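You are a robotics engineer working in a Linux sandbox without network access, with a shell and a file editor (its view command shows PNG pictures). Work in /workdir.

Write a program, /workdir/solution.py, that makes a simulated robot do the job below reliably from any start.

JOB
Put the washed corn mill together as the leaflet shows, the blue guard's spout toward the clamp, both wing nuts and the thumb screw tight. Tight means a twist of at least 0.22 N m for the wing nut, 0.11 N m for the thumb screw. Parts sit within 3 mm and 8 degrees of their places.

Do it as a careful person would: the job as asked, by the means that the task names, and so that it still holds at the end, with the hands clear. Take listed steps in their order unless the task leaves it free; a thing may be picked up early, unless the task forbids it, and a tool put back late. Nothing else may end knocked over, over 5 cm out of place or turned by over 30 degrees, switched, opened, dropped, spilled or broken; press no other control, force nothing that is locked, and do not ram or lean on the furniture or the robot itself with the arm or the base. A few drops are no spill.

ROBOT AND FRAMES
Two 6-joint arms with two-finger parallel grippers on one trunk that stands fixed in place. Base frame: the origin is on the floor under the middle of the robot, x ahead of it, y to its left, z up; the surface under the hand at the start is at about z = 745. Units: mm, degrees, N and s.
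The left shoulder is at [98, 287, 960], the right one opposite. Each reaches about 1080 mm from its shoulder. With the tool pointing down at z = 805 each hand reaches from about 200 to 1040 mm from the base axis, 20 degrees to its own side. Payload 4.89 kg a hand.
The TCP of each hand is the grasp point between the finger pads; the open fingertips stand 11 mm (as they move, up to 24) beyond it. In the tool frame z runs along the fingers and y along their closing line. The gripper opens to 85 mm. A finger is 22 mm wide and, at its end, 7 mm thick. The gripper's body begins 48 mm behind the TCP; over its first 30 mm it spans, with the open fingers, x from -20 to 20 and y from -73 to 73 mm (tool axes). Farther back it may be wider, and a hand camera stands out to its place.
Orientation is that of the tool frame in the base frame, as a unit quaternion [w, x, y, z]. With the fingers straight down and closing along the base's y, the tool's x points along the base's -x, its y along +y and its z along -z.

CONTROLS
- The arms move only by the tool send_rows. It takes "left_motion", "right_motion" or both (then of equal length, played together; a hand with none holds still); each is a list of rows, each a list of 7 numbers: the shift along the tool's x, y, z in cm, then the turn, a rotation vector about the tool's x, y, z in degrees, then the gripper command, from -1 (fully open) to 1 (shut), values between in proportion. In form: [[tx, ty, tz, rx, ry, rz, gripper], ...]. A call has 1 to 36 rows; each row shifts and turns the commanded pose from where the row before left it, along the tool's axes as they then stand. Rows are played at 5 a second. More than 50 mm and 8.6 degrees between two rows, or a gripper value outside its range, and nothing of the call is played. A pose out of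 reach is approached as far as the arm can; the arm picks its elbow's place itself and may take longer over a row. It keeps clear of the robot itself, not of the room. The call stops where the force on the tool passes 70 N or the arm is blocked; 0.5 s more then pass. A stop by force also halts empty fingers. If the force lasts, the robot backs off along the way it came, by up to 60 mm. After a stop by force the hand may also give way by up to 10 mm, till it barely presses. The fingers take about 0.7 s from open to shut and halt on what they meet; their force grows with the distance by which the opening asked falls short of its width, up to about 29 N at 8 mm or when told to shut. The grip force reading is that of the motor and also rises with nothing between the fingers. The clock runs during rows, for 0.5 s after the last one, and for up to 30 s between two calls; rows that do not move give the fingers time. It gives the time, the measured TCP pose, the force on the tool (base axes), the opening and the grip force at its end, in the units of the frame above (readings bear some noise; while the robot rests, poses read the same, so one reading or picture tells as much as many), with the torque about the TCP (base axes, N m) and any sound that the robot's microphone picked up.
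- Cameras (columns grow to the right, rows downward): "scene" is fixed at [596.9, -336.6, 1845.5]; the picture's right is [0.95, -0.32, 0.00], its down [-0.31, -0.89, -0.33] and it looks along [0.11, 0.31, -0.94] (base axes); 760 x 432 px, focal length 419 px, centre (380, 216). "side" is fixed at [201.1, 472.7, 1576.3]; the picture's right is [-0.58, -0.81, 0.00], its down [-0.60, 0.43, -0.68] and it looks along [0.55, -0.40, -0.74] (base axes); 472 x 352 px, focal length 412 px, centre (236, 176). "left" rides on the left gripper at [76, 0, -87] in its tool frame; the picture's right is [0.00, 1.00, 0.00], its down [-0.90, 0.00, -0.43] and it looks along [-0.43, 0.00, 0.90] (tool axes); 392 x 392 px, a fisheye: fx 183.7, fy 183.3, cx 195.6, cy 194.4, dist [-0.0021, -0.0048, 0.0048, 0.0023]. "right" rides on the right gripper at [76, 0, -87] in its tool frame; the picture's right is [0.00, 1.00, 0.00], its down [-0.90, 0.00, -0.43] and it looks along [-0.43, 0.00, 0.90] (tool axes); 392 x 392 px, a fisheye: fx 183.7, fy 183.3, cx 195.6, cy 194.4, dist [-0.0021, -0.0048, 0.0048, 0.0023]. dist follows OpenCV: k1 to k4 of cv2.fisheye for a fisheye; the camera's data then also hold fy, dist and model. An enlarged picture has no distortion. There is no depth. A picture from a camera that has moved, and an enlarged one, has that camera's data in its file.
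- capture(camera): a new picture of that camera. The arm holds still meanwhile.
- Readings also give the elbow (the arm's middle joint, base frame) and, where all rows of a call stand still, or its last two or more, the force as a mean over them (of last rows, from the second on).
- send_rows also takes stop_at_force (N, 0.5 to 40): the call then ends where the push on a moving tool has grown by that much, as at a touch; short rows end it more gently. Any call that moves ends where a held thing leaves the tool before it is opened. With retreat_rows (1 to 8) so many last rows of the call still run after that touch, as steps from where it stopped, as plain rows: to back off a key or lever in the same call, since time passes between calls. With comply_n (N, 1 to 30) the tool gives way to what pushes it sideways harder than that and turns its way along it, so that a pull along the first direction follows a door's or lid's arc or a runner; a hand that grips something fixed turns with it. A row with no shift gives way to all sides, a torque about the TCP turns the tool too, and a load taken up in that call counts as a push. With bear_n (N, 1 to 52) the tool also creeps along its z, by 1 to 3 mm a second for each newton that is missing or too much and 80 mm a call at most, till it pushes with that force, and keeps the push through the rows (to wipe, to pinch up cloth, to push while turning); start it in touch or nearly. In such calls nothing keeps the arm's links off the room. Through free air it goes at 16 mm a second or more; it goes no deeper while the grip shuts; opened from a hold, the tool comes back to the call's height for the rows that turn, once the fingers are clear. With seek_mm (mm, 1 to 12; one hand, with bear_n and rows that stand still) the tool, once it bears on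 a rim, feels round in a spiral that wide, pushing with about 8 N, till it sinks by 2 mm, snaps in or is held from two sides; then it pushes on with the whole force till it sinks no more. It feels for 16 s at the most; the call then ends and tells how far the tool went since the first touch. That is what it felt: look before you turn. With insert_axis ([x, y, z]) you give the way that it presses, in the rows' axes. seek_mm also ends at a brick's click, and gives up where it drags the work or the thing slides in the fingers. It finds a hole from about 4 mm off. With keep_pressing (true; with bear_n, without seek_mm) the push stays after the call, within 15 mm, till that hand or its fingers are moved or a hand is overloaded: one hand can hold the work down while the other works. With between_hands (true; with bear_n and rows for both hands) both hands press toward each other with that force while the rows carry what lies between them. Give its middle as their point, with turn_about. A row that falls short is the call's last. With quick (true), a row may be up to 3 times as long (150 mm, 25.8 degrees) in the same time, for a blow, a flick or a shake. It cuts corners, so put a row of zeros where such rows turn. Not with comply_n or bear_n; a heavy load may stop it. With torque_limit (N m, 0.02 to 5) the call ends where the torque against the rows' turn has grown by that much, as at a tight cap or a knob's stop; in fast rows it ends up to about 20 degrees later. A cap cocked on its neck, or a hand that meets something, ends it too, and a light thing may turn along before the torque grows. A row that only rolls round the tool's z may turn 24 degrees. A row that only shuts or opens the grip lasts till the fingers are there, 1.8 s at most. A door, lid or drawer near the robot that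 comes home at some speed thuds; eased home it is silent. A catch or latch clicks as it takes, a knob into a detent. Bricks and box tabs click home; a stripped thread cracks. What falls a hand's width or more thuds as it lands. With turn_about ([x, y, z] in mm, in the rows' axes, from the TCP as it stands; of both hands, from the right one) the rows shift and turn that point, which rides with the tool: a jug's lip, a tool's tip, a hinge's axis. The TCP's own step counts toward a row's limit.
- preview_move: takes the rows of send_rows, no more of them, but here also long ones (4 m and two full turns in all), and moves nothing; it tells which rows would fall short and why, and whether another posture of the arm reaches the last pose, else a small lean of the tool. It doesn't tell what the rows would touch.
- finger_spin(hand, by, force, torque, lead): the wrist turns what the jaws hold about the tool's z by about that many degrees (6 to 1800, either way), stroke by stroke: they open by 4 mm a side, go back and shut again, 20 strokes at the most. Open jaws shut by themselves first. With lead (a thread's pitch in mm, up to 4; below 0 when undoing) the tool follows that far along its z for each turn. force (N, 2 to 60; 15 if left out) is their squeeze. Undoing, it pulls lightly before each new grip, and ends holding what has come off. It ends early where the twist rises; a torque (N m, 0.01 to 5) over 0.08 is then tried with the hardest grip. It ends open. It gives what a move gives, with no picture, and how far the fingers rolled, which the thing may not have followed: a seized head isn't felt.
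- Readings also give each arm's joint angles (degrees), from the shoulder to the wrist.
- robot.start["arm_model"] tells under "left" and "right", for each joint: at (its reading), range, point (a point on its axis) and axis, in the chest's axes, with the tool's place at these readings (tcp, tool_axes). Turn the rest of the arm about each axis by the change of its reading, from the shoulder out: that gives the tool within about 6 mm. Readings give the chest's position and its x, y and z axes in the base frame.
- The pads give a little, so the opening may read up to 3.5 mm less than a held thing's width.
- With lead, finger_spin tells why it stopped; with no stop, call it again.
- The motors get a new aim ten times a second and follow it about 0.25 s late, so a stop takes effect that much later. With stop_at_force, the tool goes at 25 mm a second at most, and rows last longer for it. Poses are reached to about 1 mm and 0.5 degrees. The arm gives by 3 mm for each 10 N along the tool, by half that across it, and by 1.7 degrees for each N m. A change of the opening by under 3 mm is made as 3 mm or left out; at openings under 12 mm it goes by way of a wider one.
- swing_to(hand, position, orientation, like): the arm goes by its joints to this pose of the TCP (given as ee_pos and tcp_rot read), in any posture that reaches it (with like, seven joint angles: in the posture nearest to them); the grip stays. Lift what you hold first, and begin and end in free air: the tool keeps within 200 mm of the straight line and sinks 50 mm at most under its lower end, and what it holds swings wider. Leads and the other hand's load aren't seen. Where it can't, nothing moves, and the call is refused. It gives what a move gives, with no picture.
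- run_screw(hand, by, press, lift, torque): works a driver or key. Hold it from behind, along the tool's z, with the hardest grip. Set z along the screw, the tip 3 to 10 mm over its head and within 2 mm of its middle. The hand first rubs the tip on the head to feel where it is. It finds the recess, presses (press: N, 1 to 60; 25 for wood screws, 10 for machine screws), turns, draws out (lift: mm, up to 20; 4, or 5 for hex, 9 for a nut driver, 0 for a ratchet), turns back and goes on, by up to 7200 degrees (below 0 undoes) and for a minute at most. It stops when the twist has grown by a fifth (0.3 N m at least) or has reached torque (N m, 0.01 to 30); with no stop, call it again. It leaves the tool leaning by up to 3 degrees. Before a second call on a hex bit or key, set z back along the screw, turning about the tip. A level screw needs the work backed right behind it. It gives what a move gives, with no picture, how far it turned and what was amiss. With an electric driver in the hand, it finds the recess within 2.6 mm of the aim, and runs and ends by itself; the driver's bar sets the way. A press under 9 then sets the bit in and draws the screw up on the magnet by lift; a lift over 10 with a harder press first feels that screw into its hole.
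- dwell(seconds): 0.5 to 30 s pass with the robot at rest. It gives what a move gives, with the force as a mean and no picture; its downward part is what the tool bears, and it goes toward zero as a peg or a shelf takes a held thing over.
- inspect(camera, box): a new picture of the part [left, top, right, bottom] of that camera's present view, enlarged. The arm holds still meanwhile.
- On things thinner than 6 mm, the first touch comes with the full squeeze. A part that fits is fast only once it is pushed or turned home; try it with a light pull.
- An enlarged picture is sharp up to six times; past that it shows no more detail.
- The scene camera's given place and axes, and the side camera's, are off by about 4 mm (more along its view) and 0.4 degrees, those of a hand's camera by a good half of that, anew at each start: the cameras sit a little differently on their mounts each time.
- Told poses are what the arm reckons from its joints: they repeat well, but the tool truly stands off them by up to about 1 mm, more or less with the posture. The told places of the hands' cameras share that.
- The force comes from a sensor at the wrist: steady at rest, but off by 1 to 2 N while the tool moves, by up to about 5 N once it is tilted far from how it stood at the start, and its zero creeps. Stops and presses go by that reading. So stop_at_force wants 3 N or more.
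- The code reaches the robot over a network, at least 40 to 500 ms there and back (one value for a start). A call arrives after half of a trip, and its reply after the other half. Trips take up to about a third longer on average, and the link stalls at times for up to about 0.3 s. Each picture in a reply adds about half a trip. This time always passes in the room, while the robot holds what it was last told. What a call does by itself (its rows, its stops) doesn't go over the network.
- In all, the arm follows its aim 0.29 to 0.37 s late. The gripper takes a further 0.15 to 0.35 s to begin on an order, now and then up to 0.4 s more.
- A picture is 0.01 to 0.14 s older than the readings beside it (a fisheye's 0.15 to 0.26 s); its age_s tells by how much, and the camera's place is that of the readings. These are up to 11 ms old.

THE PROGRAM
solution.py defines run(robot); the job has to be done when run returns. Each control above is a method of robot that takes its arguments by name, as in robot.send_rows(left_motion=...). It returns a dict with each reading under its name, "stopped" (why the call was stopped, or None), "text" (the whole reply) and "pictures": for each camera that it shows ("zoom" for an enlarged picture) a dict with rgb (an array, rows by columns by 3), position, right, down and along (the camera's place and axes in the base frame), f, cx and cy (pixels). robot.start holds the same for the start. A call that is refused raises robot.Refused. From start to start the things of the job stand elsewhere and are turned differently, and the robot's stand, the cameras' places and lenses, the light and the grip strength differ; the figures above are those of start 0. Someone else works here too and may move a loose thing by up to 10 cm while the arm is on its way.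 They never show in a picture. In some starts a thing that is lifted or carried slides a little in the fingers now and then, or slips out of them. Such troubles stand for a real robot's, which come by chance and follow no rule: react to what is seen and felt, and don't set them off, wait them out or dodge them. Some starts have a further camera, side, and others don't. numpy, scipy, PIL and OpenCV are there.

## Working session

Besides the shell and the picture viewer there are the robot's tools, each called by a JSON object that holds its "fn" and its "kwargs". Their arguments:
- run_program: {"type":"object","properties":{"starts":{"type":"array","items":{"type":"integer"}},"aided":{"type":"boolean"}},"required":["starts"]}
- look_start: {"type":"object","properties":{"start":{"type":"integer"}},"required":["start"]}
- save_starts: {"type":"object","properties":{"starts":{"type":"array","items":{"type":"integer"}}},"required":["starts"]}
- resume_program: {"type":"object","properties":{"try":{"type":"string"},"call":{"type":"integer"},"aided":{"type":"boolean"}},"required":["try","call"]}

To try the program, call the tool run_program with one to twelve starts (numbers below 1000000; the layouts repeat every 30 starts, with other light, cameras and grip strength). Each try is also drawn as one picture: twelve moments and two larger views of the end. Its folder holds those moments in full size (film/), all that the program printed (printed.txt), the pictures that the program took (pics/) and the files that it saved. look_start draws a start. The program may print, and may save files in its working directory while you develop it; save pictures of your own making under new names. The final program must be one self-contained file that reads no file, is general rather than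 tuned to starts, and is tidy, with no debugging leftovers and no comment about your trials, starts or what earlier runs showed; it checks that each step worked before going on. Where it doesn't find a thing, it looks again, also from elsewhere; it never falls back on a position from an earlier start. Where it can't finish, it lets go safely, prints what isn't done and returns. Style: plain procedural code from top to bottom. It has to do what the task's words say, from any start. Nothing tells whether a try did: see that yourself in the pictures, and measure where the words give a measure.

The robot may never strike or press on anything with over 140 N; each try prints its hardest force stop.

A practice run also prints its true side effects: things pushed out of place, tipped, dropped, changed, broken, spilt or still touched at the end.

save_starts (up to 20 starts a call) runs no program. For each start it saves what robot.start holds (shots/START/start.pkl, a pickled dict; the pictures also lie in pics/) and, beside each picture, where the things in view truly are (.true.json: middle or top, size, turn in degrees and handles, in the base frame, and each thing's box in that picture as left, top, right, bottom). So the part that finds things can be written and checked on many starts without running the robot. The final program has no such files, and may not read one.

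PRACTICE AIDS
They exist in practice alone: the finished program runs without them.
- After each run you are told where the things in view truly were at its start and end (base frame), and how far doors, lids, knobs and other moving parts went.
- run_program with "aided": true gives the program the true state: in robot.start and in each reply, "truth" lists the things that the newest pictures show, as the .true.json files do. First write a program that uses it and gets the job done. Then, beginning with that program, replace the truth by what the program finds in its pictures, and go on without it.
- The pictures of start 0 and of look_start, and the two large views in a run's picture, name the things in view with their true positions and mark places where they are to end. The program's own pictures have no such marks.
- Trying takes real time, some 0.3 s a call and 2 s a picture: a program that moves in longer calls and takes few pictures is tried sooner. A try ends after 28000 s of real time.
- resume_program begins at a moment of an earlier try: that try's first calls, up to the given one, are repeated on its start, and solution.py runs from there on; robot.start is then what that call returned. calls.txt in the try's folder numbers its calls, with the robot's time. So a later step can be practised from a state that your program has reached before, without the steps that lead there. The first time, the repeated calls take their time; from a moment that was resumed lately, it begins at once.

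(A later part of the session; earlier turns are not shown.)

```bash
cd /workdir && cat src/10_geom.py src/20_parts.py
```

```text
import cv2
import numpy as np
from scipy import ndimage
from scipy.spatial.distance import cdist
from scipy.spatial.transform import Rotation

# ---------------------------------------------------------------- poses

X, Y, Z = np.eye(3)


def unit(v):
    return v / np.maximum(np.linalg.norm(v, axis=-1, keepdims=True), 1e-9)


def pose(at=(0, 0, 0), rot=np.eye(3)):
    """4x4 poses from places and rotation matrices (single or stacked)."""
    at, rot = np.asarray(at, float), np.asarray(rot, float)
    T = np.zeros(np.broadcast_shapes(at.shape[:-1], rot.shape[:-2]) + (4, 4))
    T[..., :3, :3], T[..., :3, 3], T[..., 3, 3] = rot, at, 1
    return T


def shift(x=0.0, y=0.0, z=0.0):
    return pose((x, y, z))


def spin(vector):
    """Pose that turns by a rotation vector in radians."""
    vector = np.asarray(vector, float)
    rot = Rotation.from_rotvec(vector.reshape(-1, 3)).as_matrix()
    return pose(rot=rot.reshape(vector.shape[:-1] + (3, 3)))


def turn(axis, degrees):
    return spin(np.radians(np.asarray(degrees, float))[..., None] * axis)


def inv(T):
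    back = np.swapaxes(T[..., :3, :3], -1, -2)
    return pose(-(back @ T[..., :3, 3:])[..., 0], back)


def carry(T, points):
    """Points moved by a pose, or by each of a stack of poses."""
    points = np.asarray(points, float)
    place = T[..., None, :3, 3] if points.ndim > 1 else T[..., :3, 3]
    return points @ np.swapaxes(T[..., :3, :3], -1, -2) + place


def about(point, T):
    """The turn T, made about a point."""
    return pose(point) @ T @ pose(-np.asarray(point))


def swing(a, b):
    """The smallest turn that takes direction a to direction b."""
    axis = np.cross(a, b)
    if np.linalg.norm(axis) < 1e-6:
        axis = np.cross(a, X if abs(a[0]) < 0.9 else Y)
    return spin(unit(axis) * np.arccos(np.clip(unit(a) @ unit(b), -1, 1)))


def angle(a, b):
    return np.degrees(np.arccos(np.clip(np.sum(unit(a) * unit(b), -1), -1, 1)))


def heading(v):
    return np.degrees(np.arctan2(v[..., 1], v[..., 0]))


def wrap(degrees, period=360):
    return (degrees + period / 2) % period - period / 2


def rotvec(T):
    return Rotation.from_matrix(T[..., :3, :3]).as_rotvec()


# ---------------------------------------------------------------- solids


def lathe(profile, frame=np.eye(4)):
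    """Rings of a turned solid. A profile point is (radius, z) or (half flats, z, sides)."""
    a = np.radians(np.arange(48) * 7.5)
    rings = []
    for r, z, *sides in profile:
        if sides:
            r = r / np.cos(wrap(a, 2 * np.pi / sides[0]))
        rings.append(np.stack([r * np.cos(a), r * np.sin(a), np.full(48, float(z))], 1))
    return carry(frame, np.array(rings))


def rod(r, z0, z1, frame=np.eye(4), bore=0.0):
    return lathe([(bore, z0), (r, z0), (r, z1), (bore, z1)], frame)


def slab(outline, z0, z1, frame=np.eye(4)):
    """Rings of a convex outline drawn out from z0 to z1."""
    outline = np.array(outline, float)
    middle = np.broadcast_to(outline.mean(0), outline.shape)
    rings = [np.c_[xy, np.full(len(xy), float(z))]
             for xy, z in ((middle, z0), (outline, z0), (outline, z1), (middle, z1))]
    return carry(frame, np.array(rings))


def box(x0, x1, y0, y1, z0, z1, frame=np.eye(4)):
    return slab([(x0, y0), (x1, y0), (x1, y1), (x0, y1)], z0, z1, frame)


def coil(r, wire, z0, z1, turns, start=0.0):
    """Rings of a wire wound round the z axis."""
    t = np.linspace(0, 1, int(abs(turns) * 24) + 1)
    a, b = np.radians(start + 360 * turns * t)[:, None], np.radians(np.arange(18) * 20)
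    size = np.where((t > 0) & (t < 1), wire, 0)[:, None]
    radius = r + size * np.cos(b)
    return np.stack([radius * np.cos(a), radius * np.sin(a),
                     (z0 + (z1 - z0) * t)[:, None] + size * np.sin(b)], -1)


def thin(points, cell):
    """One point of each occupied cell of a grid."""
    key = np.floor(points / cell).astype(np.int64) @ [1, 4096, 4096 ** 2]
    return points[np.unique(key, return_index=True)[1]]


def skin_of(solids, step):
    """Points on the surfaces of solids, about a step apart."""
    points = []
    for rings in solids:
        for a, b in zip(rings, np.roll(rings, -1, 0)):
            a2, b2 = np.roll(a, -1, 0), np.roll(b, -1, 0)
            n = [int(np.linalg.norm(d, axis=-1).max() / step * 1.3) + 2
                 for d in (b - a, np.r_[a2 - a, b2 - b])]
            u = np.linspace(0, 1, n[0])[:, None, None, None]
            v = np.linspace(0, 1, n[1])[:, None, None]
            points.append(((a + (a2 - a) * v) * (1 - u) + (b + (b2 - b) * v) * u).reshape(-1, 3))
    return thin(np.concatenate(points), step)


def make_model(solids, step):
    """Surface points, and points along all mesh edges with the normals to both sides."""
    edges = []
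    for v in solids:
        up, on = np.roll(v, -1, 0), np.roll(v, -1, 1)
        area = np.cross(on - up, np.roll(up, -1, 1) - v)
        area *= np.sign(np.sum(area * (v - v.mean((0, 1)))))
        normal = unit(area) * (np.linalg.norm(area, axis=-1, keepdims=True) > 1e-6)
        edges += [np.stack([v, end, normal, np.roll(normal, 1, k)], -2).reshape(-1, 4, 3)
                  for k, end in ((0, on), (1, up))]
    a, b, n1, n2 = np.concatenate(edges).transpose(1, 0, 2)
    bend = angle(n1, n2)
    real = (bend > 2) & (np.linalg.norm(n1, axis=1) * np.linalg.norm(n2, axis=1) > 0.5)
    length = np.linalg.norm(b - a, axis=1) * real
    total = np.cumsum(length)
    s = np.arange(0.6 * step, total[-1], 1.2 * step)
    k = np.searchsorted(total, s)
    skin = skin_of(solids, 0.7 * step)
    middle = (skin.min(0) + skin.max(0)) / 2
    return dict(at=b[k] + unit(a - b)[k] * (total[k] - s)[:, None], along=unit(b - a)[k],
                n1=n1[k], n2=n2[k], sharp=bend[k] > 28, step=step, middle=middle,
                radius=np.linalg.norm(skin - middle, axis=1).max(),
                skin=skin, hull=thin(skin, 1.4), rough=thin(skin, 6))
# ---------------------------------------------------------------- the parts (mm; z is up as fitted)

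ALONG_X, ON_EDGE = turn(Y, 90), turn(X, 90)
STUDS = (78.0, -78.0)
ANY_WAY = None


def body_solids():
    """The barrel's axis is z, the hopper socket points along x and the clamp the other way."""
    half = [(34 * np.cos(a), 34 * np.sin(a)) for a in np.linspace(-1.153, 1.153, 18)]
    half += [(11, 83.6), (9.5, 87.1), (6, 88.6), (-6, 88.6), (-9.5, 87.1), (-11, 83.6)]
    level = shift(z=55) @ ALONG_X
    return [lathe([(0, 0), (24, 0), (24, 5.7), (15.5, 9.7), (15.5, 22), (21.5, 27), (21.5, 77), (0, 77)]),
            slab(half + [(-x, -y) for x, y in half], 77, 85),
            lathe([(15.8, 55), (19, 84), (19, 85, 6), (19, 89, 6), (15.8, 89)]),
            rod(18.9, 20, 57.8, level, 13.7),
            lathe([(0, -20), (13, -20), (13, -63.5), (18, -81.5), (0, -81.5)], level),
            box(-91.2, -81.5, -34, 34, 0, 80.5), box(-140.8, -91.2, -13, 13, 0, 11),
            box(-140.8, -131.6, -13, 13, 11, 68.4),
            lathe([(0, -154), (4, -154), (4, -111), (11, -111), (11, -108), (0, -108)], level),
            rod(2.5, -26, 26, shift(-149.5, 0, 55) @ ON_EDGE),
            *[lathe([(0, 85), (3.9, 85), (3.9, 143), (2.9, 144), (0, 144)], shift(y=y)) for y in STUDS]]


def auger_solids():
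    return [lathe([(0, 0), (4.9, 0), (5.9, 2), (5.9, 24.7), (13.9, 24.7), (13.9, 27.7), (9, 27.7),
                   (9, 82.8), (6, 83.8), (6, 91.4), (5.7, 91.4, 4), (5.7, 107.3, 4), (5.5, 107.3),
                   (5.5, 131), (4, 134), (0, 134)]),
            coil(11.2, 3.6, 29.7, 81.3, 3.61)]


def ring_burr_solids():
    return [lathe([(19.5, 0, 6), (27, 0), (27, 8.4), (19.5, 8.4, 6)]),
            *[box(23, 27, -0.75, 0.75, 7, 8.9, turn(Z, a)) for a in range(0, 360, 10)]]


def yoke_solids():
    under, over = [(67, 0), (28.5, 0), (20.4, 35.9), (10, 38.4)], [(67, 7.1), (35.4, 7.1), (25.4, 45.7), (10, 48.9)]
    bar = [[(a, -7.6, b), (a, 7.6, b), (c, 7.6, d), (c, -7.6, d)] for (a, b), (c, d) in zip(under, over)]
    bar = np.array([[(67, 0, 0)] * 4, *bar, [(10, 0, 38.4)] * 4], float)
    return [rod(11.7, 36.9, 50.5, bore=3.9), *[carry(turn(Z, a), bar) for a in (90, -90)],
            *[rod(11.85, 0, 9.3, shift(y=y), 4.4) for y in STUDS]]


def wing_nut_solids():
    wing = [(7.5, 2.3), (14.1, 4.1), (19.8, 15.2), (18, 20.2), (12, 20.7), (7.5, 10.8)]
    return [rod(8.5, 0, 10.1, bore=4.2), *[slab(wing, -1.75, 1.75, turn(Z, a) @ ON_EDGE) for a in (0, 180)]]


def thumb_screw_solids():
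    head = [(3.5, 23.6), (15.6, 32.9), (15.6, 41.7), (14.1, 44.6), (11.4, 46.3)]
    return [lathe([(0, 0), (2.7, 0), (3.7, 1), (3.7, 18.5), (8, 18.5), (8, 23.6), (0, 23.6)]),
            slab(head + [(-x, z) for x, z in head[::-1]], -2.15, 2.15, ON_EDGE)]


def hopper_solids():
    return [lathe([(12.2, 0), (12.4, 0), (13.4, 2), (13.4, 25.6), (17.9, 25.6), (17.9, 45), (43.2, 95.7),
                   (41.1, 95.7), (14.9, 45)])]


def kind(solids, step, fold, pinches=(), two_sided=False, rights_from=45):
    """fold: how many turns about z look alike (24 for a round part). A pinch is a point, the headings
    of the closing line, the width there, how far the tips may reach past the point, and a cost."""
    return dict(model=make_model(solids, step), fold=fold, pinches=pinches, two_sided=two_sided,
                rights_from=rights_from)


KINDS = {
    "body": kind(body_solids(), 1.0, 1, [((-56, 0, 55), (90,), 26, (14, 10), 0)]),
    "auger": kind(auger_solids(), 0.8, 4, [((0, 0, 99), (0, 90), 11.4, (8, 5), 0),
                                           ((0, 0, 120), ANY_WAY, 11, (10, 6), 1)], rights_from=0),
    "ring burr": kind(ring_burr_solids(), 0.6, 6, [((0, 0, 4.5), (0, 60, 120), 54, (3, 2), 0)], rights_from=55),
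    "hub burr": kind([lathe([(6.5, 0.85, 4), (27, 0.85), (27, 5.9), (13, 10), (12.95, 19), (6.5, 19, 4)])], 0.6, 4,
                     [((0, 0, 14.5), ANY_WAY, 26, (3.5, 2), 0), ((0, 0, 3.5), ANY_WAY, 54, (8, 5, 2), 3)]),
    "guard": kind([rod(30.35, 0, 21.6, bore=28.3), box(-51.9, -30.5, -11.75, 11.75, 0, 18.5)], 0.6, 1,
                  [((0, 0, 11), (60, 75, 90, 105, 120), 60.7, (7, 4), 0), ((-42, 0, 10), (90,), 23.5, (6, 3), 2)]),
    "thrust ring": kind([rod(13.7, 0, 5.9, bore=6.1)], 0.6, 24, [((0, 0, 3), ANY_WAY, 27.4, (6, 2, 1), 0)], True),
    "spring": kind([lathe([(8.4, 1.8), (9.4, 0.8), (9.9, 0.8), (10.9, 1.8), (10.9, 11.8), (9.9, 12.8), (9.4, 12.8),
                           (8.4, 11.8)])], 0.6, 24, [((0, 0, 7), ANY_WAY, 22, (5, 3), 0)], True, 30),
    "cup": kind([lathe([(0, 7), (6.1, 7), (6.1, 0), (12.45, 0), (12.45, 11.3), (7.5, 12.4), (0, 13)])], 0.6, 24,
                [((0, 0, 5.5), ANY_WAY, 25, (6, 3.5, 2), 0)], rights_from=40),
    "sleeve": kind([rod(8.9, 0.3, 29.7, bore=4.4)], 0.6, 24, [((0, 0, 15), ANY_WAY, 18, (6, 3, 0), 0)], True, 10),
    "yoke": kind(yoke_solids(), 1.0, 2, [((0, 0, 44), (0,), 23.4, (6, 3), 0)], rights_from=5),
    "washer": kind([rod(11, 0.4, 3.5, bore=4.4)], 0.6, 24, [((0, 0, 2), ANY_WAY, 22, (5, 1.2, 0.6), 0)], True),
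    "wing nut": kind(wing_nut_solids(), 0.6, 2, [((0, 0, 5), (90,), 17, (3, 2), 0)], rights_from=25),
    "thumb screw": kind(thumb_screw_solids(), 0.6, 2, [((0, 0, 37), (90,), 4.3, (8, 4), 0),
                                                       ((0, 0, 21), ANY_WAY, 16, (5, 3), 1)], rights_from=0),
    "hopper": kind(hopper_solids(), 1.0, 24, [((0, 0, 35), ANY_WAY, 35.8, (12, 8), 0)]),
}

PAD = make_model([slab([(11, -37.5), *[(7 + 4 * np.cos(a), 4 * np.sin(a) - 4) for a in np.radians(np.arange(5) * 22.5)],
                        *[(-7 - 4 * np.sin(a), 4 * np.cos(a) - 4) for a in np.radians(np.arange(5) * 22.5)],
                        (-11, -37.5)], -6.8, 0, ON_EDGE)], 0.6)

# The bench's frame lies in the middle of the mat's top, x away from the robot.
MAT_HALF, MAT_THICK = np.array([150, 430]), 9
TABLE = np.array([(-240, -705), (550, 515)])
SCREW_STAND = shift(100, -280, 14)
MAT = make_model([box(-150, 150, -430, 430, -MAT_THICK, 0)], 6)
FIXTURES = make_model([lathe([(7, 0), (20, 0, 4), (20, 24, 4), (7, 24)], shift(100, -210)),
                       lathe([(4.5, -14), (15, -14, 4), (15, 0, 4), (4.5, 0)], SCREW_STAND),
                       *[rod(3.5, 0, 14, shift(-110, y)) for y in (330, 390)],
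                       *[rod(6.5, 0, 10, shift(-110, y)) for y in (210, 270)],
                       box(-106, -64, -210, -202, 0, 29), box(-106, -98, -210, -202, 29, 39),
                       box(-72, -64, -210, -202, 29, 39), box(-122, -110, -290, -280, 0, 10),
                       box(-60, -48, -290, -280, 0, 10)], 1.0)
TRAY = make_model([box(20, 335, -720, -462, -MAT_THICK, 75)], 6)
LEAFLET = make_model([box(0, 3, -210, 210, 0, 297, turn(Y, 29.5))], 4)
```

```bash
cd /workdir && cat src/30_fit.py src/40_arm.py
```

```text
# ---------------------------------------------------------------- fitting models to pictures


def camera_of(view):
    """Pose of a picture's camera, with the mount's measured correction."""
    return view["told"] @ STATE["mount"][view["camera"]]


def make_view(picture, camera):
    rot = np.array([picture["right"], picture["down"], picture["along"]], float).T
    told = pose(picture["position"], Rotation.from_matrix(rot).as_matrix())
    tone = cv2.GaussianBlur(np.log(picture["rgb"].astype(np.float32) + 25), (0, 0), 0.8)
    return dict(camera=camera, told=told, f=picture["f"], c=np.array([picture["cx"], picture["cy"]]) - 0.5,
                rgb=picture["rgb"], tone=tone, cover=np.zeros((0, 3)), fingers=None)


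def project(view, points):
    local = carry(inv(camera_of(view)), points)
    return local[..., :2] / np.maximum(local[..., 2:], 1) * view["f"] + view["c"]


def in_picture(view, pixels, margin=3):
    size = np.array(view["rgb"].shape[1::-1])
    return np.all((pixels > margin) & (pixels < size - 1 - margin), -1)


def unhidden(points, blockers, eye, target, cell):
    """Which points the eye sees past the blockers (surface points less than a cell apart)."""
    frame = inv(pose(eye) @ swing(Z, target - eye))
    scale = np.linalg.norm(target - eye) / cell
    p, b = carry(frame, points), carry(frame, blockers)
    b = b[b[:, 2] > 5]
    spot = p[:, :2] / p[:, 2:] * scale
    low = spot.min(0) - 2
    spot = (spot - low).astype(int)
    cells = np.floor(b[:, :2] / b[:, 2:] * scale - low).astype(int)
    depth = np.full(np.minimum(spot.max(0) + 3, 1500), 1e6, np.float32)
    inside = np.all((cells >= 0) & (cells < depth.shape), 1)
    np.minimum.at(depth, tuple(cells[inside].T), b[inside, 2].astype(np.float32))
    depth = cv2.dilate(depth, np.ones((3, 3)))
    return p[:, 2] < depth[tuple(np.minimum(spot, np.array(depth.shape) - 1).T)] + 1.2 * cell


def past_fingers(points, eye, tool, width):
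    """Which points the eye sees past the fingers and palm of a hand."""
    half = hand_boxes(width)[:5]
    low = np.concatenate([half[:, 0:6:2], half[:, [0, 3, 4]] * [1, -1, 1]])
    high = np.concatenate([half[:, 1:6:2], half[:, [1, 2, 5]] * [1, -1, 1]])
    start = carry(inv(tool), eye)
    ray = (carry(inv(tool), points) - start)[:, None] + 1e-9
    a, b = (low - start) / ray, (high - start) / ray
    enter, leave = np.minimum(a, b).max(-1), np.maximum(a, b).min(-1)
    return ~np.any((enter < leave) & (enter < 1) & (leave > 0), 1)


def outline(model, eye):
    """Indices of the model's edge points that an eye at this place in its frame sees."""
    ray = eye - model["at"]
    front1, front2 = (np.einsum("ij,ij->i", ray, model[n]) > 0 for n in ("n1", "n2"))
    k = np.flatnonzero(np.where(model["sharp"], front1 | front2, front1 != front2))
    k = k[np.abs(np.sum(unit(ray[k]) * model["along"][k], 1)) < 0.94]
    return k[unhidden(model["at"][k], model["skin"], eye, model["middle"], model["step"])]


def seen_edges(model, T, view):
    """The part's edge points that fall in a picture and that nothing known covers."""
    eye = camera_of(view)[:3, 3]
    k = outline(model, carry(inv(T), eye))
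    k = k[in_picture(view, project(view, carry(T, model["at"][k])))]
    if len(k) and view["fingers"]:
        k = k[past_fingers(carry(T, model["at"][k]), eye, *view["fingers"])]
    if len(k) and len(view["cover"]):
        k = k[unhidden(carry(T, model["at"][k]), view["cover"], eye, carry(T, model["middle"]), 2.0)]
    return k


def edge_offsets(model, T, view, k, reach):
    """For each edge point: how far (mm) the best picture edge lies to its side, and how clear it is."""
    points = carry(T, model["at"][k])
    ray = points - camera_of(view)[:3, 3]
    along = model["along"][k] @ T[:3, :3].T
    side = unit(np.cross(along, ray))
    pixel = project(view, points)
    tangent = unit(project(view, points + 0.1 * along) - pixel)
    normal = tangent[:, ::-1] * [-1, 1]
    gain = np.sum((project(view, points + 0.1 * side) - pixel) * normal, 1) / 0.1
    n = int(np.clip(2 * reach * np.median(np.abs(gain)), 3, 40)) + 2
    steps = np.arange(-n, n + 1)
    grid = pixel[:, None] + steps[:, None] * normal[:, None]
    lines = [cv2.remap(view["tone"], (grid + d * tangent[:, None]).astype(np.float32), None,
                       cv2.INTER_LINEAR, borderMode=cv2.BORDER_REPLICATE) for d in (-2.5, 0, 2.5)]
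    line = sum(lines) / 3
    slope = np.linalg.norm(line[:, 2:] - line[:, :-2], axis=-1)
    slant = np.linalg.norm(lines[2] - lines[0], axis=-1)[:, 2:-2] * 0.4
    before, here, after = slope[:, :-2], slope[:, 1:-1], slope[:, 2:]
    clear = np.clip((here - 1.5 * slant - 0.03) / 0.09, 0, 1) * ((here >= before) & (here > after))
    exact = steps[2:-2] + np.clip(0.5 * (before - after) / np.minimum(before - 2 * here + after, -1e-6), -1, 1)
    offset = exact / gain[:, None]
    spread = np.maximum(reach, 1.0 / np.abs(gain))[:, None]
    merit = clear * np.exp(-0.5 * (offset / spread) ** 2)
    best = np.arange(len(k)), np.argmax(merit * (1 + np.minimum(here, 0.5)), 1)
    return points, side, offset[best], merit[best]


def agreement(model, T, views, reach=0.3):
    """Length (mm) of the part's edges that the pictures confirm, and its share of those in view."""
    found = total = 0
    for view in views:
        k = seen_edges(model, T, view)
        if len(k):
            found += edge_offsets(model, T, view, k, reach)[3].sum()
            total += len(k)
    return found * 1.2 * model["step"], found / max(total, 1)


def robust_step(J, gap, weight, reach):
    """Weighted least squares that pays little heed to gaps which don't fit the rest."""
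    w = weight
    for _ in range(4):
        move = np.linalg.solve(J.T @ (J * w[:, None]) + 0.05 * np.eye(J.shape[1]), J.T @ (w * gap))
        w = weight / (1 + ((gap - J @ move) / (0.5 * reach)) ** 2)
    return move


def refine(model, T, views, reaches=(2, 1.4, 1, 0.7, 0.5, 0.4, 0.3), free=np.eye(6)):
    """Moves a part till its edges lie on those of the pictures.

    free: columns are the allowed motions (shift, then turn about its middle) in base axes."""
    for round_, reach in enumerate(reaches):
        if round_ % 3 == 0:
            seen = [seen_edges(model, T, view) for view in views]
        middle = carry(T, model["middle"])
        rows, gaps, weights = [np.zeros((0, 6))], [[]], [[]]
        for view, k in zip(views, seen):
            if len(k):
                points, side, offset, merit = edge_offsets(model, T, view, k, reach)
                rows.append(np.c_[side, np.cross(points - middle, side) / model["radius"]])
                gaps.append(offset)
                weights.append(merit ** 0.5)
        move = free @ robust_step(np.concatenate(rows) @ free, np.concatenate(gaps), np.concatenate(weights), reach)
        T = pose(move[:3]) @ about(middle, spin(move[3:] / model["radius"])) @ T
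    return T
# ---------------------------------------------------------------- the arms

HANDS = {"left": 1, "right": -1}
DOWN = pose(rot=np.diag([-1.0, 1.0, -1.0]))
UPPER_ARM, FOREARM, SIDE_STEP, WRIST_LINK, TOOL_LENGTH = 425, 392, 134, 100, 242
OPEN = 85.2


def shoulder(hand):
    return np.array([60.0, 420 * HANDS[hand], 960])


def joints(hand, T):
    """Pan, lift, elbow, and the tool's pitch, lean and roll (degrees) for tool poses."""
    wrist = T[..., :3, 3] - TOOL_LENGTH * T[..., :3, 2] - shoulder(hand)
    out = np.sqrt(np.maximum(wrist[..., 0] ** 2 + wrist[..., 1] ** 2 - SIDE_STEP ** 2, 1))
    pan = np.arctan2(wrist[..., 1], wrist[..., 0]) + HANDS[hand] * np.arctan2(SIDE_STEP, out)
    M = spin(-pan[..., None] * Z) @ T @ DOWN
    pitch = np.arctan2(M[..., 0, 2], M[..., 2, 2])
    r, z = out - WRIST_LINK * np.cos(pitch), wrist[..., 2] + WRIST_LINK * np.sin(pitch)
    elbow = np.arccos(np.clip((r * r + z * z - UPPER_ARM ** 2 - FOREARM ** 2) / (2 * UPPER_ARM * FOREARM), -1, 1))
    lift = np.arctan2(r, z) - np.arctan2(FOREARM * np.sin(elbow), UPPER_ARM + FOREARM * np.cos(elbow))
    lean, roll = -np.arcsin(np.clip(M[..., 1, 2], -1, 1)), np.arctan2(M[..., 1, 0], M[..., 1, 1])
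    return np.degrees(np.stack([pan, lift, elbow, pitch, lean, roll], -1))


def slack(hand, T):
    """Degrees left to the nearest joint limit or singular posture; below 0 a pose is out of reach."""
    _, lift, elbow, pitch, lean, roll = np.moveaxis(joints(hand, T), -1, 0)
    return np.min([elbow - 15, 150 - elbow, 166 - abs(roll), 68 - abs(lean), lift + elbow - pitch + 55,
                   255 - lift - elbow + pitch], 0)


def arm_at(hand, q):
    """Tool pose for joint angles, and points along the forearm and wrist."""
    pan, (lift, elbow, pitch) = turn(Z, q[0]), np.radians(q[1:4])
    upper = UPPER_ARM * np.array([np.sin(lift), 0, np.cos(lift)])
    fore = FOREARM * np.array([np.sin(lift + elbow), 0, np.cos(lift + elbow)])
    inner = upper + fore - HANDS[hand] * SIDE_STEP * Y
    wrist = inner + WRIST_LINK * np.array([np.cos(pitch), 0, -np.sin(pitch)])
    links = shoulder(hand) + carry(pan, [upper + fore / 3, upper + fore * 2 / 3, upper + fore, inner, wrist])
    return pose(links[-1]) @ pan @ turn(Y, q[3]) @ turn(X, q[4]) @ turn(Z, q[5]) @ DOWN @ shift(z=TOOL_LENGTH), links


def tool_of(hand):
    w, x, y, z = STATE["now"][hand + "_tcp_rot"]
    return pose(STATE["now"][hand + "_ee_pos"], Rotation.from_quat([x, y, z, w]).as_matrix())


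def opening_of(hand):
    return STATE["now"][hand + "_opening"]


def finger_tip(width):
    """How far the finger tips stand beyond the TCP at an opening."""
    return np.sqrt(57.15 ** 2 - (width / 2 - 5) ** 2) - 32.85


# ---------------------------------------------------------------- keeping clear of things


def hand_boxes(width):
    """The half of the gripper with y > 0, in the tool frame: x, y and z ranges, and a safety margin."""
    y, tip = width / 2, finger_tip(width)
    return np.array([(-11, 11, y, y + 7, tip - 38, tip, 0), (-7.5, 7.5, y + 7, y + 13, tip - 46, tip - 7, 0.5),
                     (-19.5, 19.5, y / 2 + 3, y + 13, -60, tip - 39, 1), (-13.5, 13.5, y, y + 31, -70, tip - 43, 2),
                     (-20, 20, 0, 42, -100, -48, 1), (-14, 14, 0, 67, -105, -62, 3),
                     (-54, 38, 0, 15, -125, -82, 4), (-38, 38, 0, 38, -TOOL_LENGTH, -99, 4),
                     (38, 99, 0, 15, -127, -82, 5)], float)


def floor_under(points):
    """Height of the mat, or else of the table, under points."""
    local = carry(inv(STATE["bench"]), points)
    on_mat = np.all(np.abs(local[..., :2]) < MAT_HALF + 1, -1)
    return STATE["bench"][2, 3] - MAT_THICK * ~on_mat


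def placed(thing, density):
    return carry(thing["pose"], thing["model"][density])


def obstacles(skip=(), near=None):
    """Points on all that stands on the bench, set closely round the place near."""
    things = [t for t in STATE["furniture"] + STATE["things"]
              if t["pose"] is not None and not t["hand"] and not any(t is s for s in skip)]
    points = [placed(t, "rough") for t in things]
    if near is not None:
        fine = np.concatenate([placed(t, "hull") for t in things])
        points.append(fine[np.linalg.norm(fine - near, axis=1) < 48])
    return np.concatenate(points)


def headroom(T, width, load=None):
    """Least height (mm) of the hand and a load (points in the tool frame) over the bench."""
    boxes = hand_boxes(width)
    corners = np.where(np.indices((2, 2, 2)).reshape(3, 8, 1).T, boxes[:, None, 1:6:2], boxes[:, None, 0:6:2])
    corners = carry(T, np.concatenate([corners, corners * [1, -1, 1]], 1))
    least = np.min(corners[..., 2] - floor_under(corners) - boxes[:, 6:])
    return least if load is None else min(least, np.min(carry(T, load)[:, 2] - floor_under(carry(T, load))))


def clearance(hand, T, width, points, load=None):
    """Least gap (mm) between the points and the hand, its wrist and a load."""
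    boxes = hand_boxes(width)
    low, high, margin = boxes[:, 0:6:2], boxes[:, 1:6:2], boxes[:, 6]
    links = arm_at(hand, joints(hand, T))[1]
    gaps = [np.min(links[:, 2] - floor_under(links)) - 70, cdist(links, points).min() - 70]
    local = (points - T[:3, 3]) @ T[:3, :3]
    local = local[np.einsum("ij,ij->i", local, local) < 290 ** 2].T.copy()
    if load is not None:
        gaps.append(np.maximum(load.min(0)[:, None] - local, local - load.max(0)[:, None]).max(0).min(initial=25))
    local[1] = np.abs(local[1])
    local = local[:, np.all((local > low.min(0)[:, None] - 25) & (local < high.max(0)[:, None] + 25), 0)]
    for a, b, m in zip(low[..., None], high[..., None], margin):
        gaps.append(np.maximum(a - local, local - b).max(0).min(initial=25) - m)
    return min(gaps)


def room(hand, T, points):
    """Least gap to bench and points of the hand as it now is, with what it holds, at a pose."""
    width, load = opening_of(hand), load_of(hand)
    return min(headroom(T, width, load), clearance(hand, T, width, points, load))


def held_by(hand):
    return next((t for t in STATE["things"] if t["hand"] == hand), None)


def load_of(hand):
    thing = held_by(hand)
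    return None if thing is None else carry(thing["grip"], thing["model"]["rough"])


# ---------------------------------------------------------------- moving


def note(reply):
    """Keeps a reply's readings; what is held rides with its hand."""
    STATE["now"] = reply
    for thing in STATE["things"]:
        if thing["hand"]:
            thing["pose"] = tool_of(thing["hand"]) @ thing["grip"]
    return reply


def play(hand, poses, **options):
    """Runs the commanded pose through poses, one row each; tells whether it got to the end."""
    for k in range(0, len(poses), 36):
        way = np.array([STATE["aim"][hand], *poses[k:k + 36]])
        steps = inv(way[:-1]) @ way[1:]
        rows = np.c_[steps[:, :3, 3] / 10, np.degrees(rotvec(steps)), np.full(len(steps), STATE["grip"][hand])]
        reply = note(STATE["robot"].send_rows(**{hand + "_motion": rows.round(5).tolist()}, **options))
        STATE["aim"][hand] = tool_of(hand) if reply["stopped"] else way[-1]
        if reply["stopped"]:
            return False
    return True


def trim(hand):
    """In free air, draws the reckoned commanded pose toward the measured one, whose joints stick a little."""
    aim, tool = STATE["aim"][hand], tool_of(hand)
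    off = tool[:3, 3] - aim[:3, 3]
    STATE["aim"][hand] = pose(off * (0.3 if np.linalg.norm(off) < 1.2 else 0.9)) @ aim @ spin(0.6 * rotvec(inv(aim) @ tool))


def rest(hand, rows=2, **options):
    return note(STATE["robot"].send_rows(**{hand + "_motion": [[0] * 6 + [STATE["grip"][hand]]] * rows}, **options))


def set_fingers(hand, width):
    grip = float(np.clip(1 - width / OPEN * 2, -1, 1))
    if grip != STATE["grip"][hand]:
        STATE["grip"][hand] = grip
        rest(hand, 1)


def straight(A, B, step=45.0):
    """Poses on the straight way from A to B, no more than a row apart."""
    way, turning = B[:3, 3] - A[:3, 3], rotvec(inv(A) @ B)
    n = int(max(np.linalg.norm(way) / step, np.degrees(np.linalg.norm(turning)) / 8)) + 1
    share = np.arange(1, n + 1)[:, None] / n
    return list(pose(share * way) @ A @ spin(share * turning))


def by_joints(hand, A, B):
    """Poses on the way from A to B that turns all joints evenly, no more than a row apart."""
    a, b = joints(hand, A), joints(hand, B)
    fine = np.array([arm_at(hand, a + (b - a) * s)[0] for s in np.linspace(0, 1, 13)])
    steps = inv(fine[:-1]) @ fine[1:]
    rows = np.maximum(np.linalg.norm(steps[:, :3, 3], axis=1) / 45, np.degrees(np.linalg.norm(rotvec(steps), axis=1)) / 8)
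    n = int(12 * rows.max()) + 1
    return [arm_at(hand, a + (b - a) * k / n)[0] for k in range(1, n + 1)]


def glide(hand, goal, step=45.0, **options):
    return play(hand, straight(STATE["aim"][hand], goal, step), **options)


def raised(hand, T, height):
    """The pose lifted to a height, and drawn toward the shoulder as far as its reach needs."""
    T = shift(z=max(height - T[2, 3], 0)) @ T
    inward = unit((shoulder(hand) - T[:3, 3]) * [1, 1, 0])
    tries = pose(np.arange(0, 300, 10)[:, None] * inward) @ T
    return tries[np.argmax(slack(hand, tries) > 0)]


def route(hand, goal):
    """The lowest clear way to a goal, or None."""
    start, points = STATE["aim"][hand], obstacles()
    ends = [(T[:3, 3], room(hand, T, points)) for T in (start, goal)]

    def clear(T):
        needed = min(10, *[gap - 2.5 + 0.05 * np.linalg.norm(T[:3, 3] - at) for at, gap in ends])
        return room(hand, T, points) > needed

    for height in min(start[2, 3], goal[2, 3]) + np.array([0, 30, 60, 100, 150, 200, 260, 330, 420]):
        up, over = raised(hand, start, height), raised(hand, goal, height)
        way = [start, *straight(start, up), *by_joints(hand, up, over), *straight(over, goal)]
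        way = [B for A, B in zip(way, way[1:]) if not np.allclose(A, B, atol=0.01)] or [goal]
        checks = [T for A, B in zip([start] + way, way) for T in straight(A, B, 15)]
        if slack(hand, np.array(checks)).min() > -3 and all(clear(T) for T in checks):
            return way
    return None


def travel(hand, goal):
    """Takes the hand to a goal by a clear way, with the other hand out of the way."""
    park("right" if hand == "left" else "left")
    way = route(hand, goal)
    STATE["parked"].discard(hand)
    if way is None or not play(hand, way + [goal]):
        return False
    trim(hand)
    return True


def park(hand):
    if hand not in STATE["parked"]:
        way = route(hand, pose((480, 560 * HANDS[hand], 1020)) @ DOWN)
        if way is not None and play(hand, way):
            STATE["parked"].add(hand)
```

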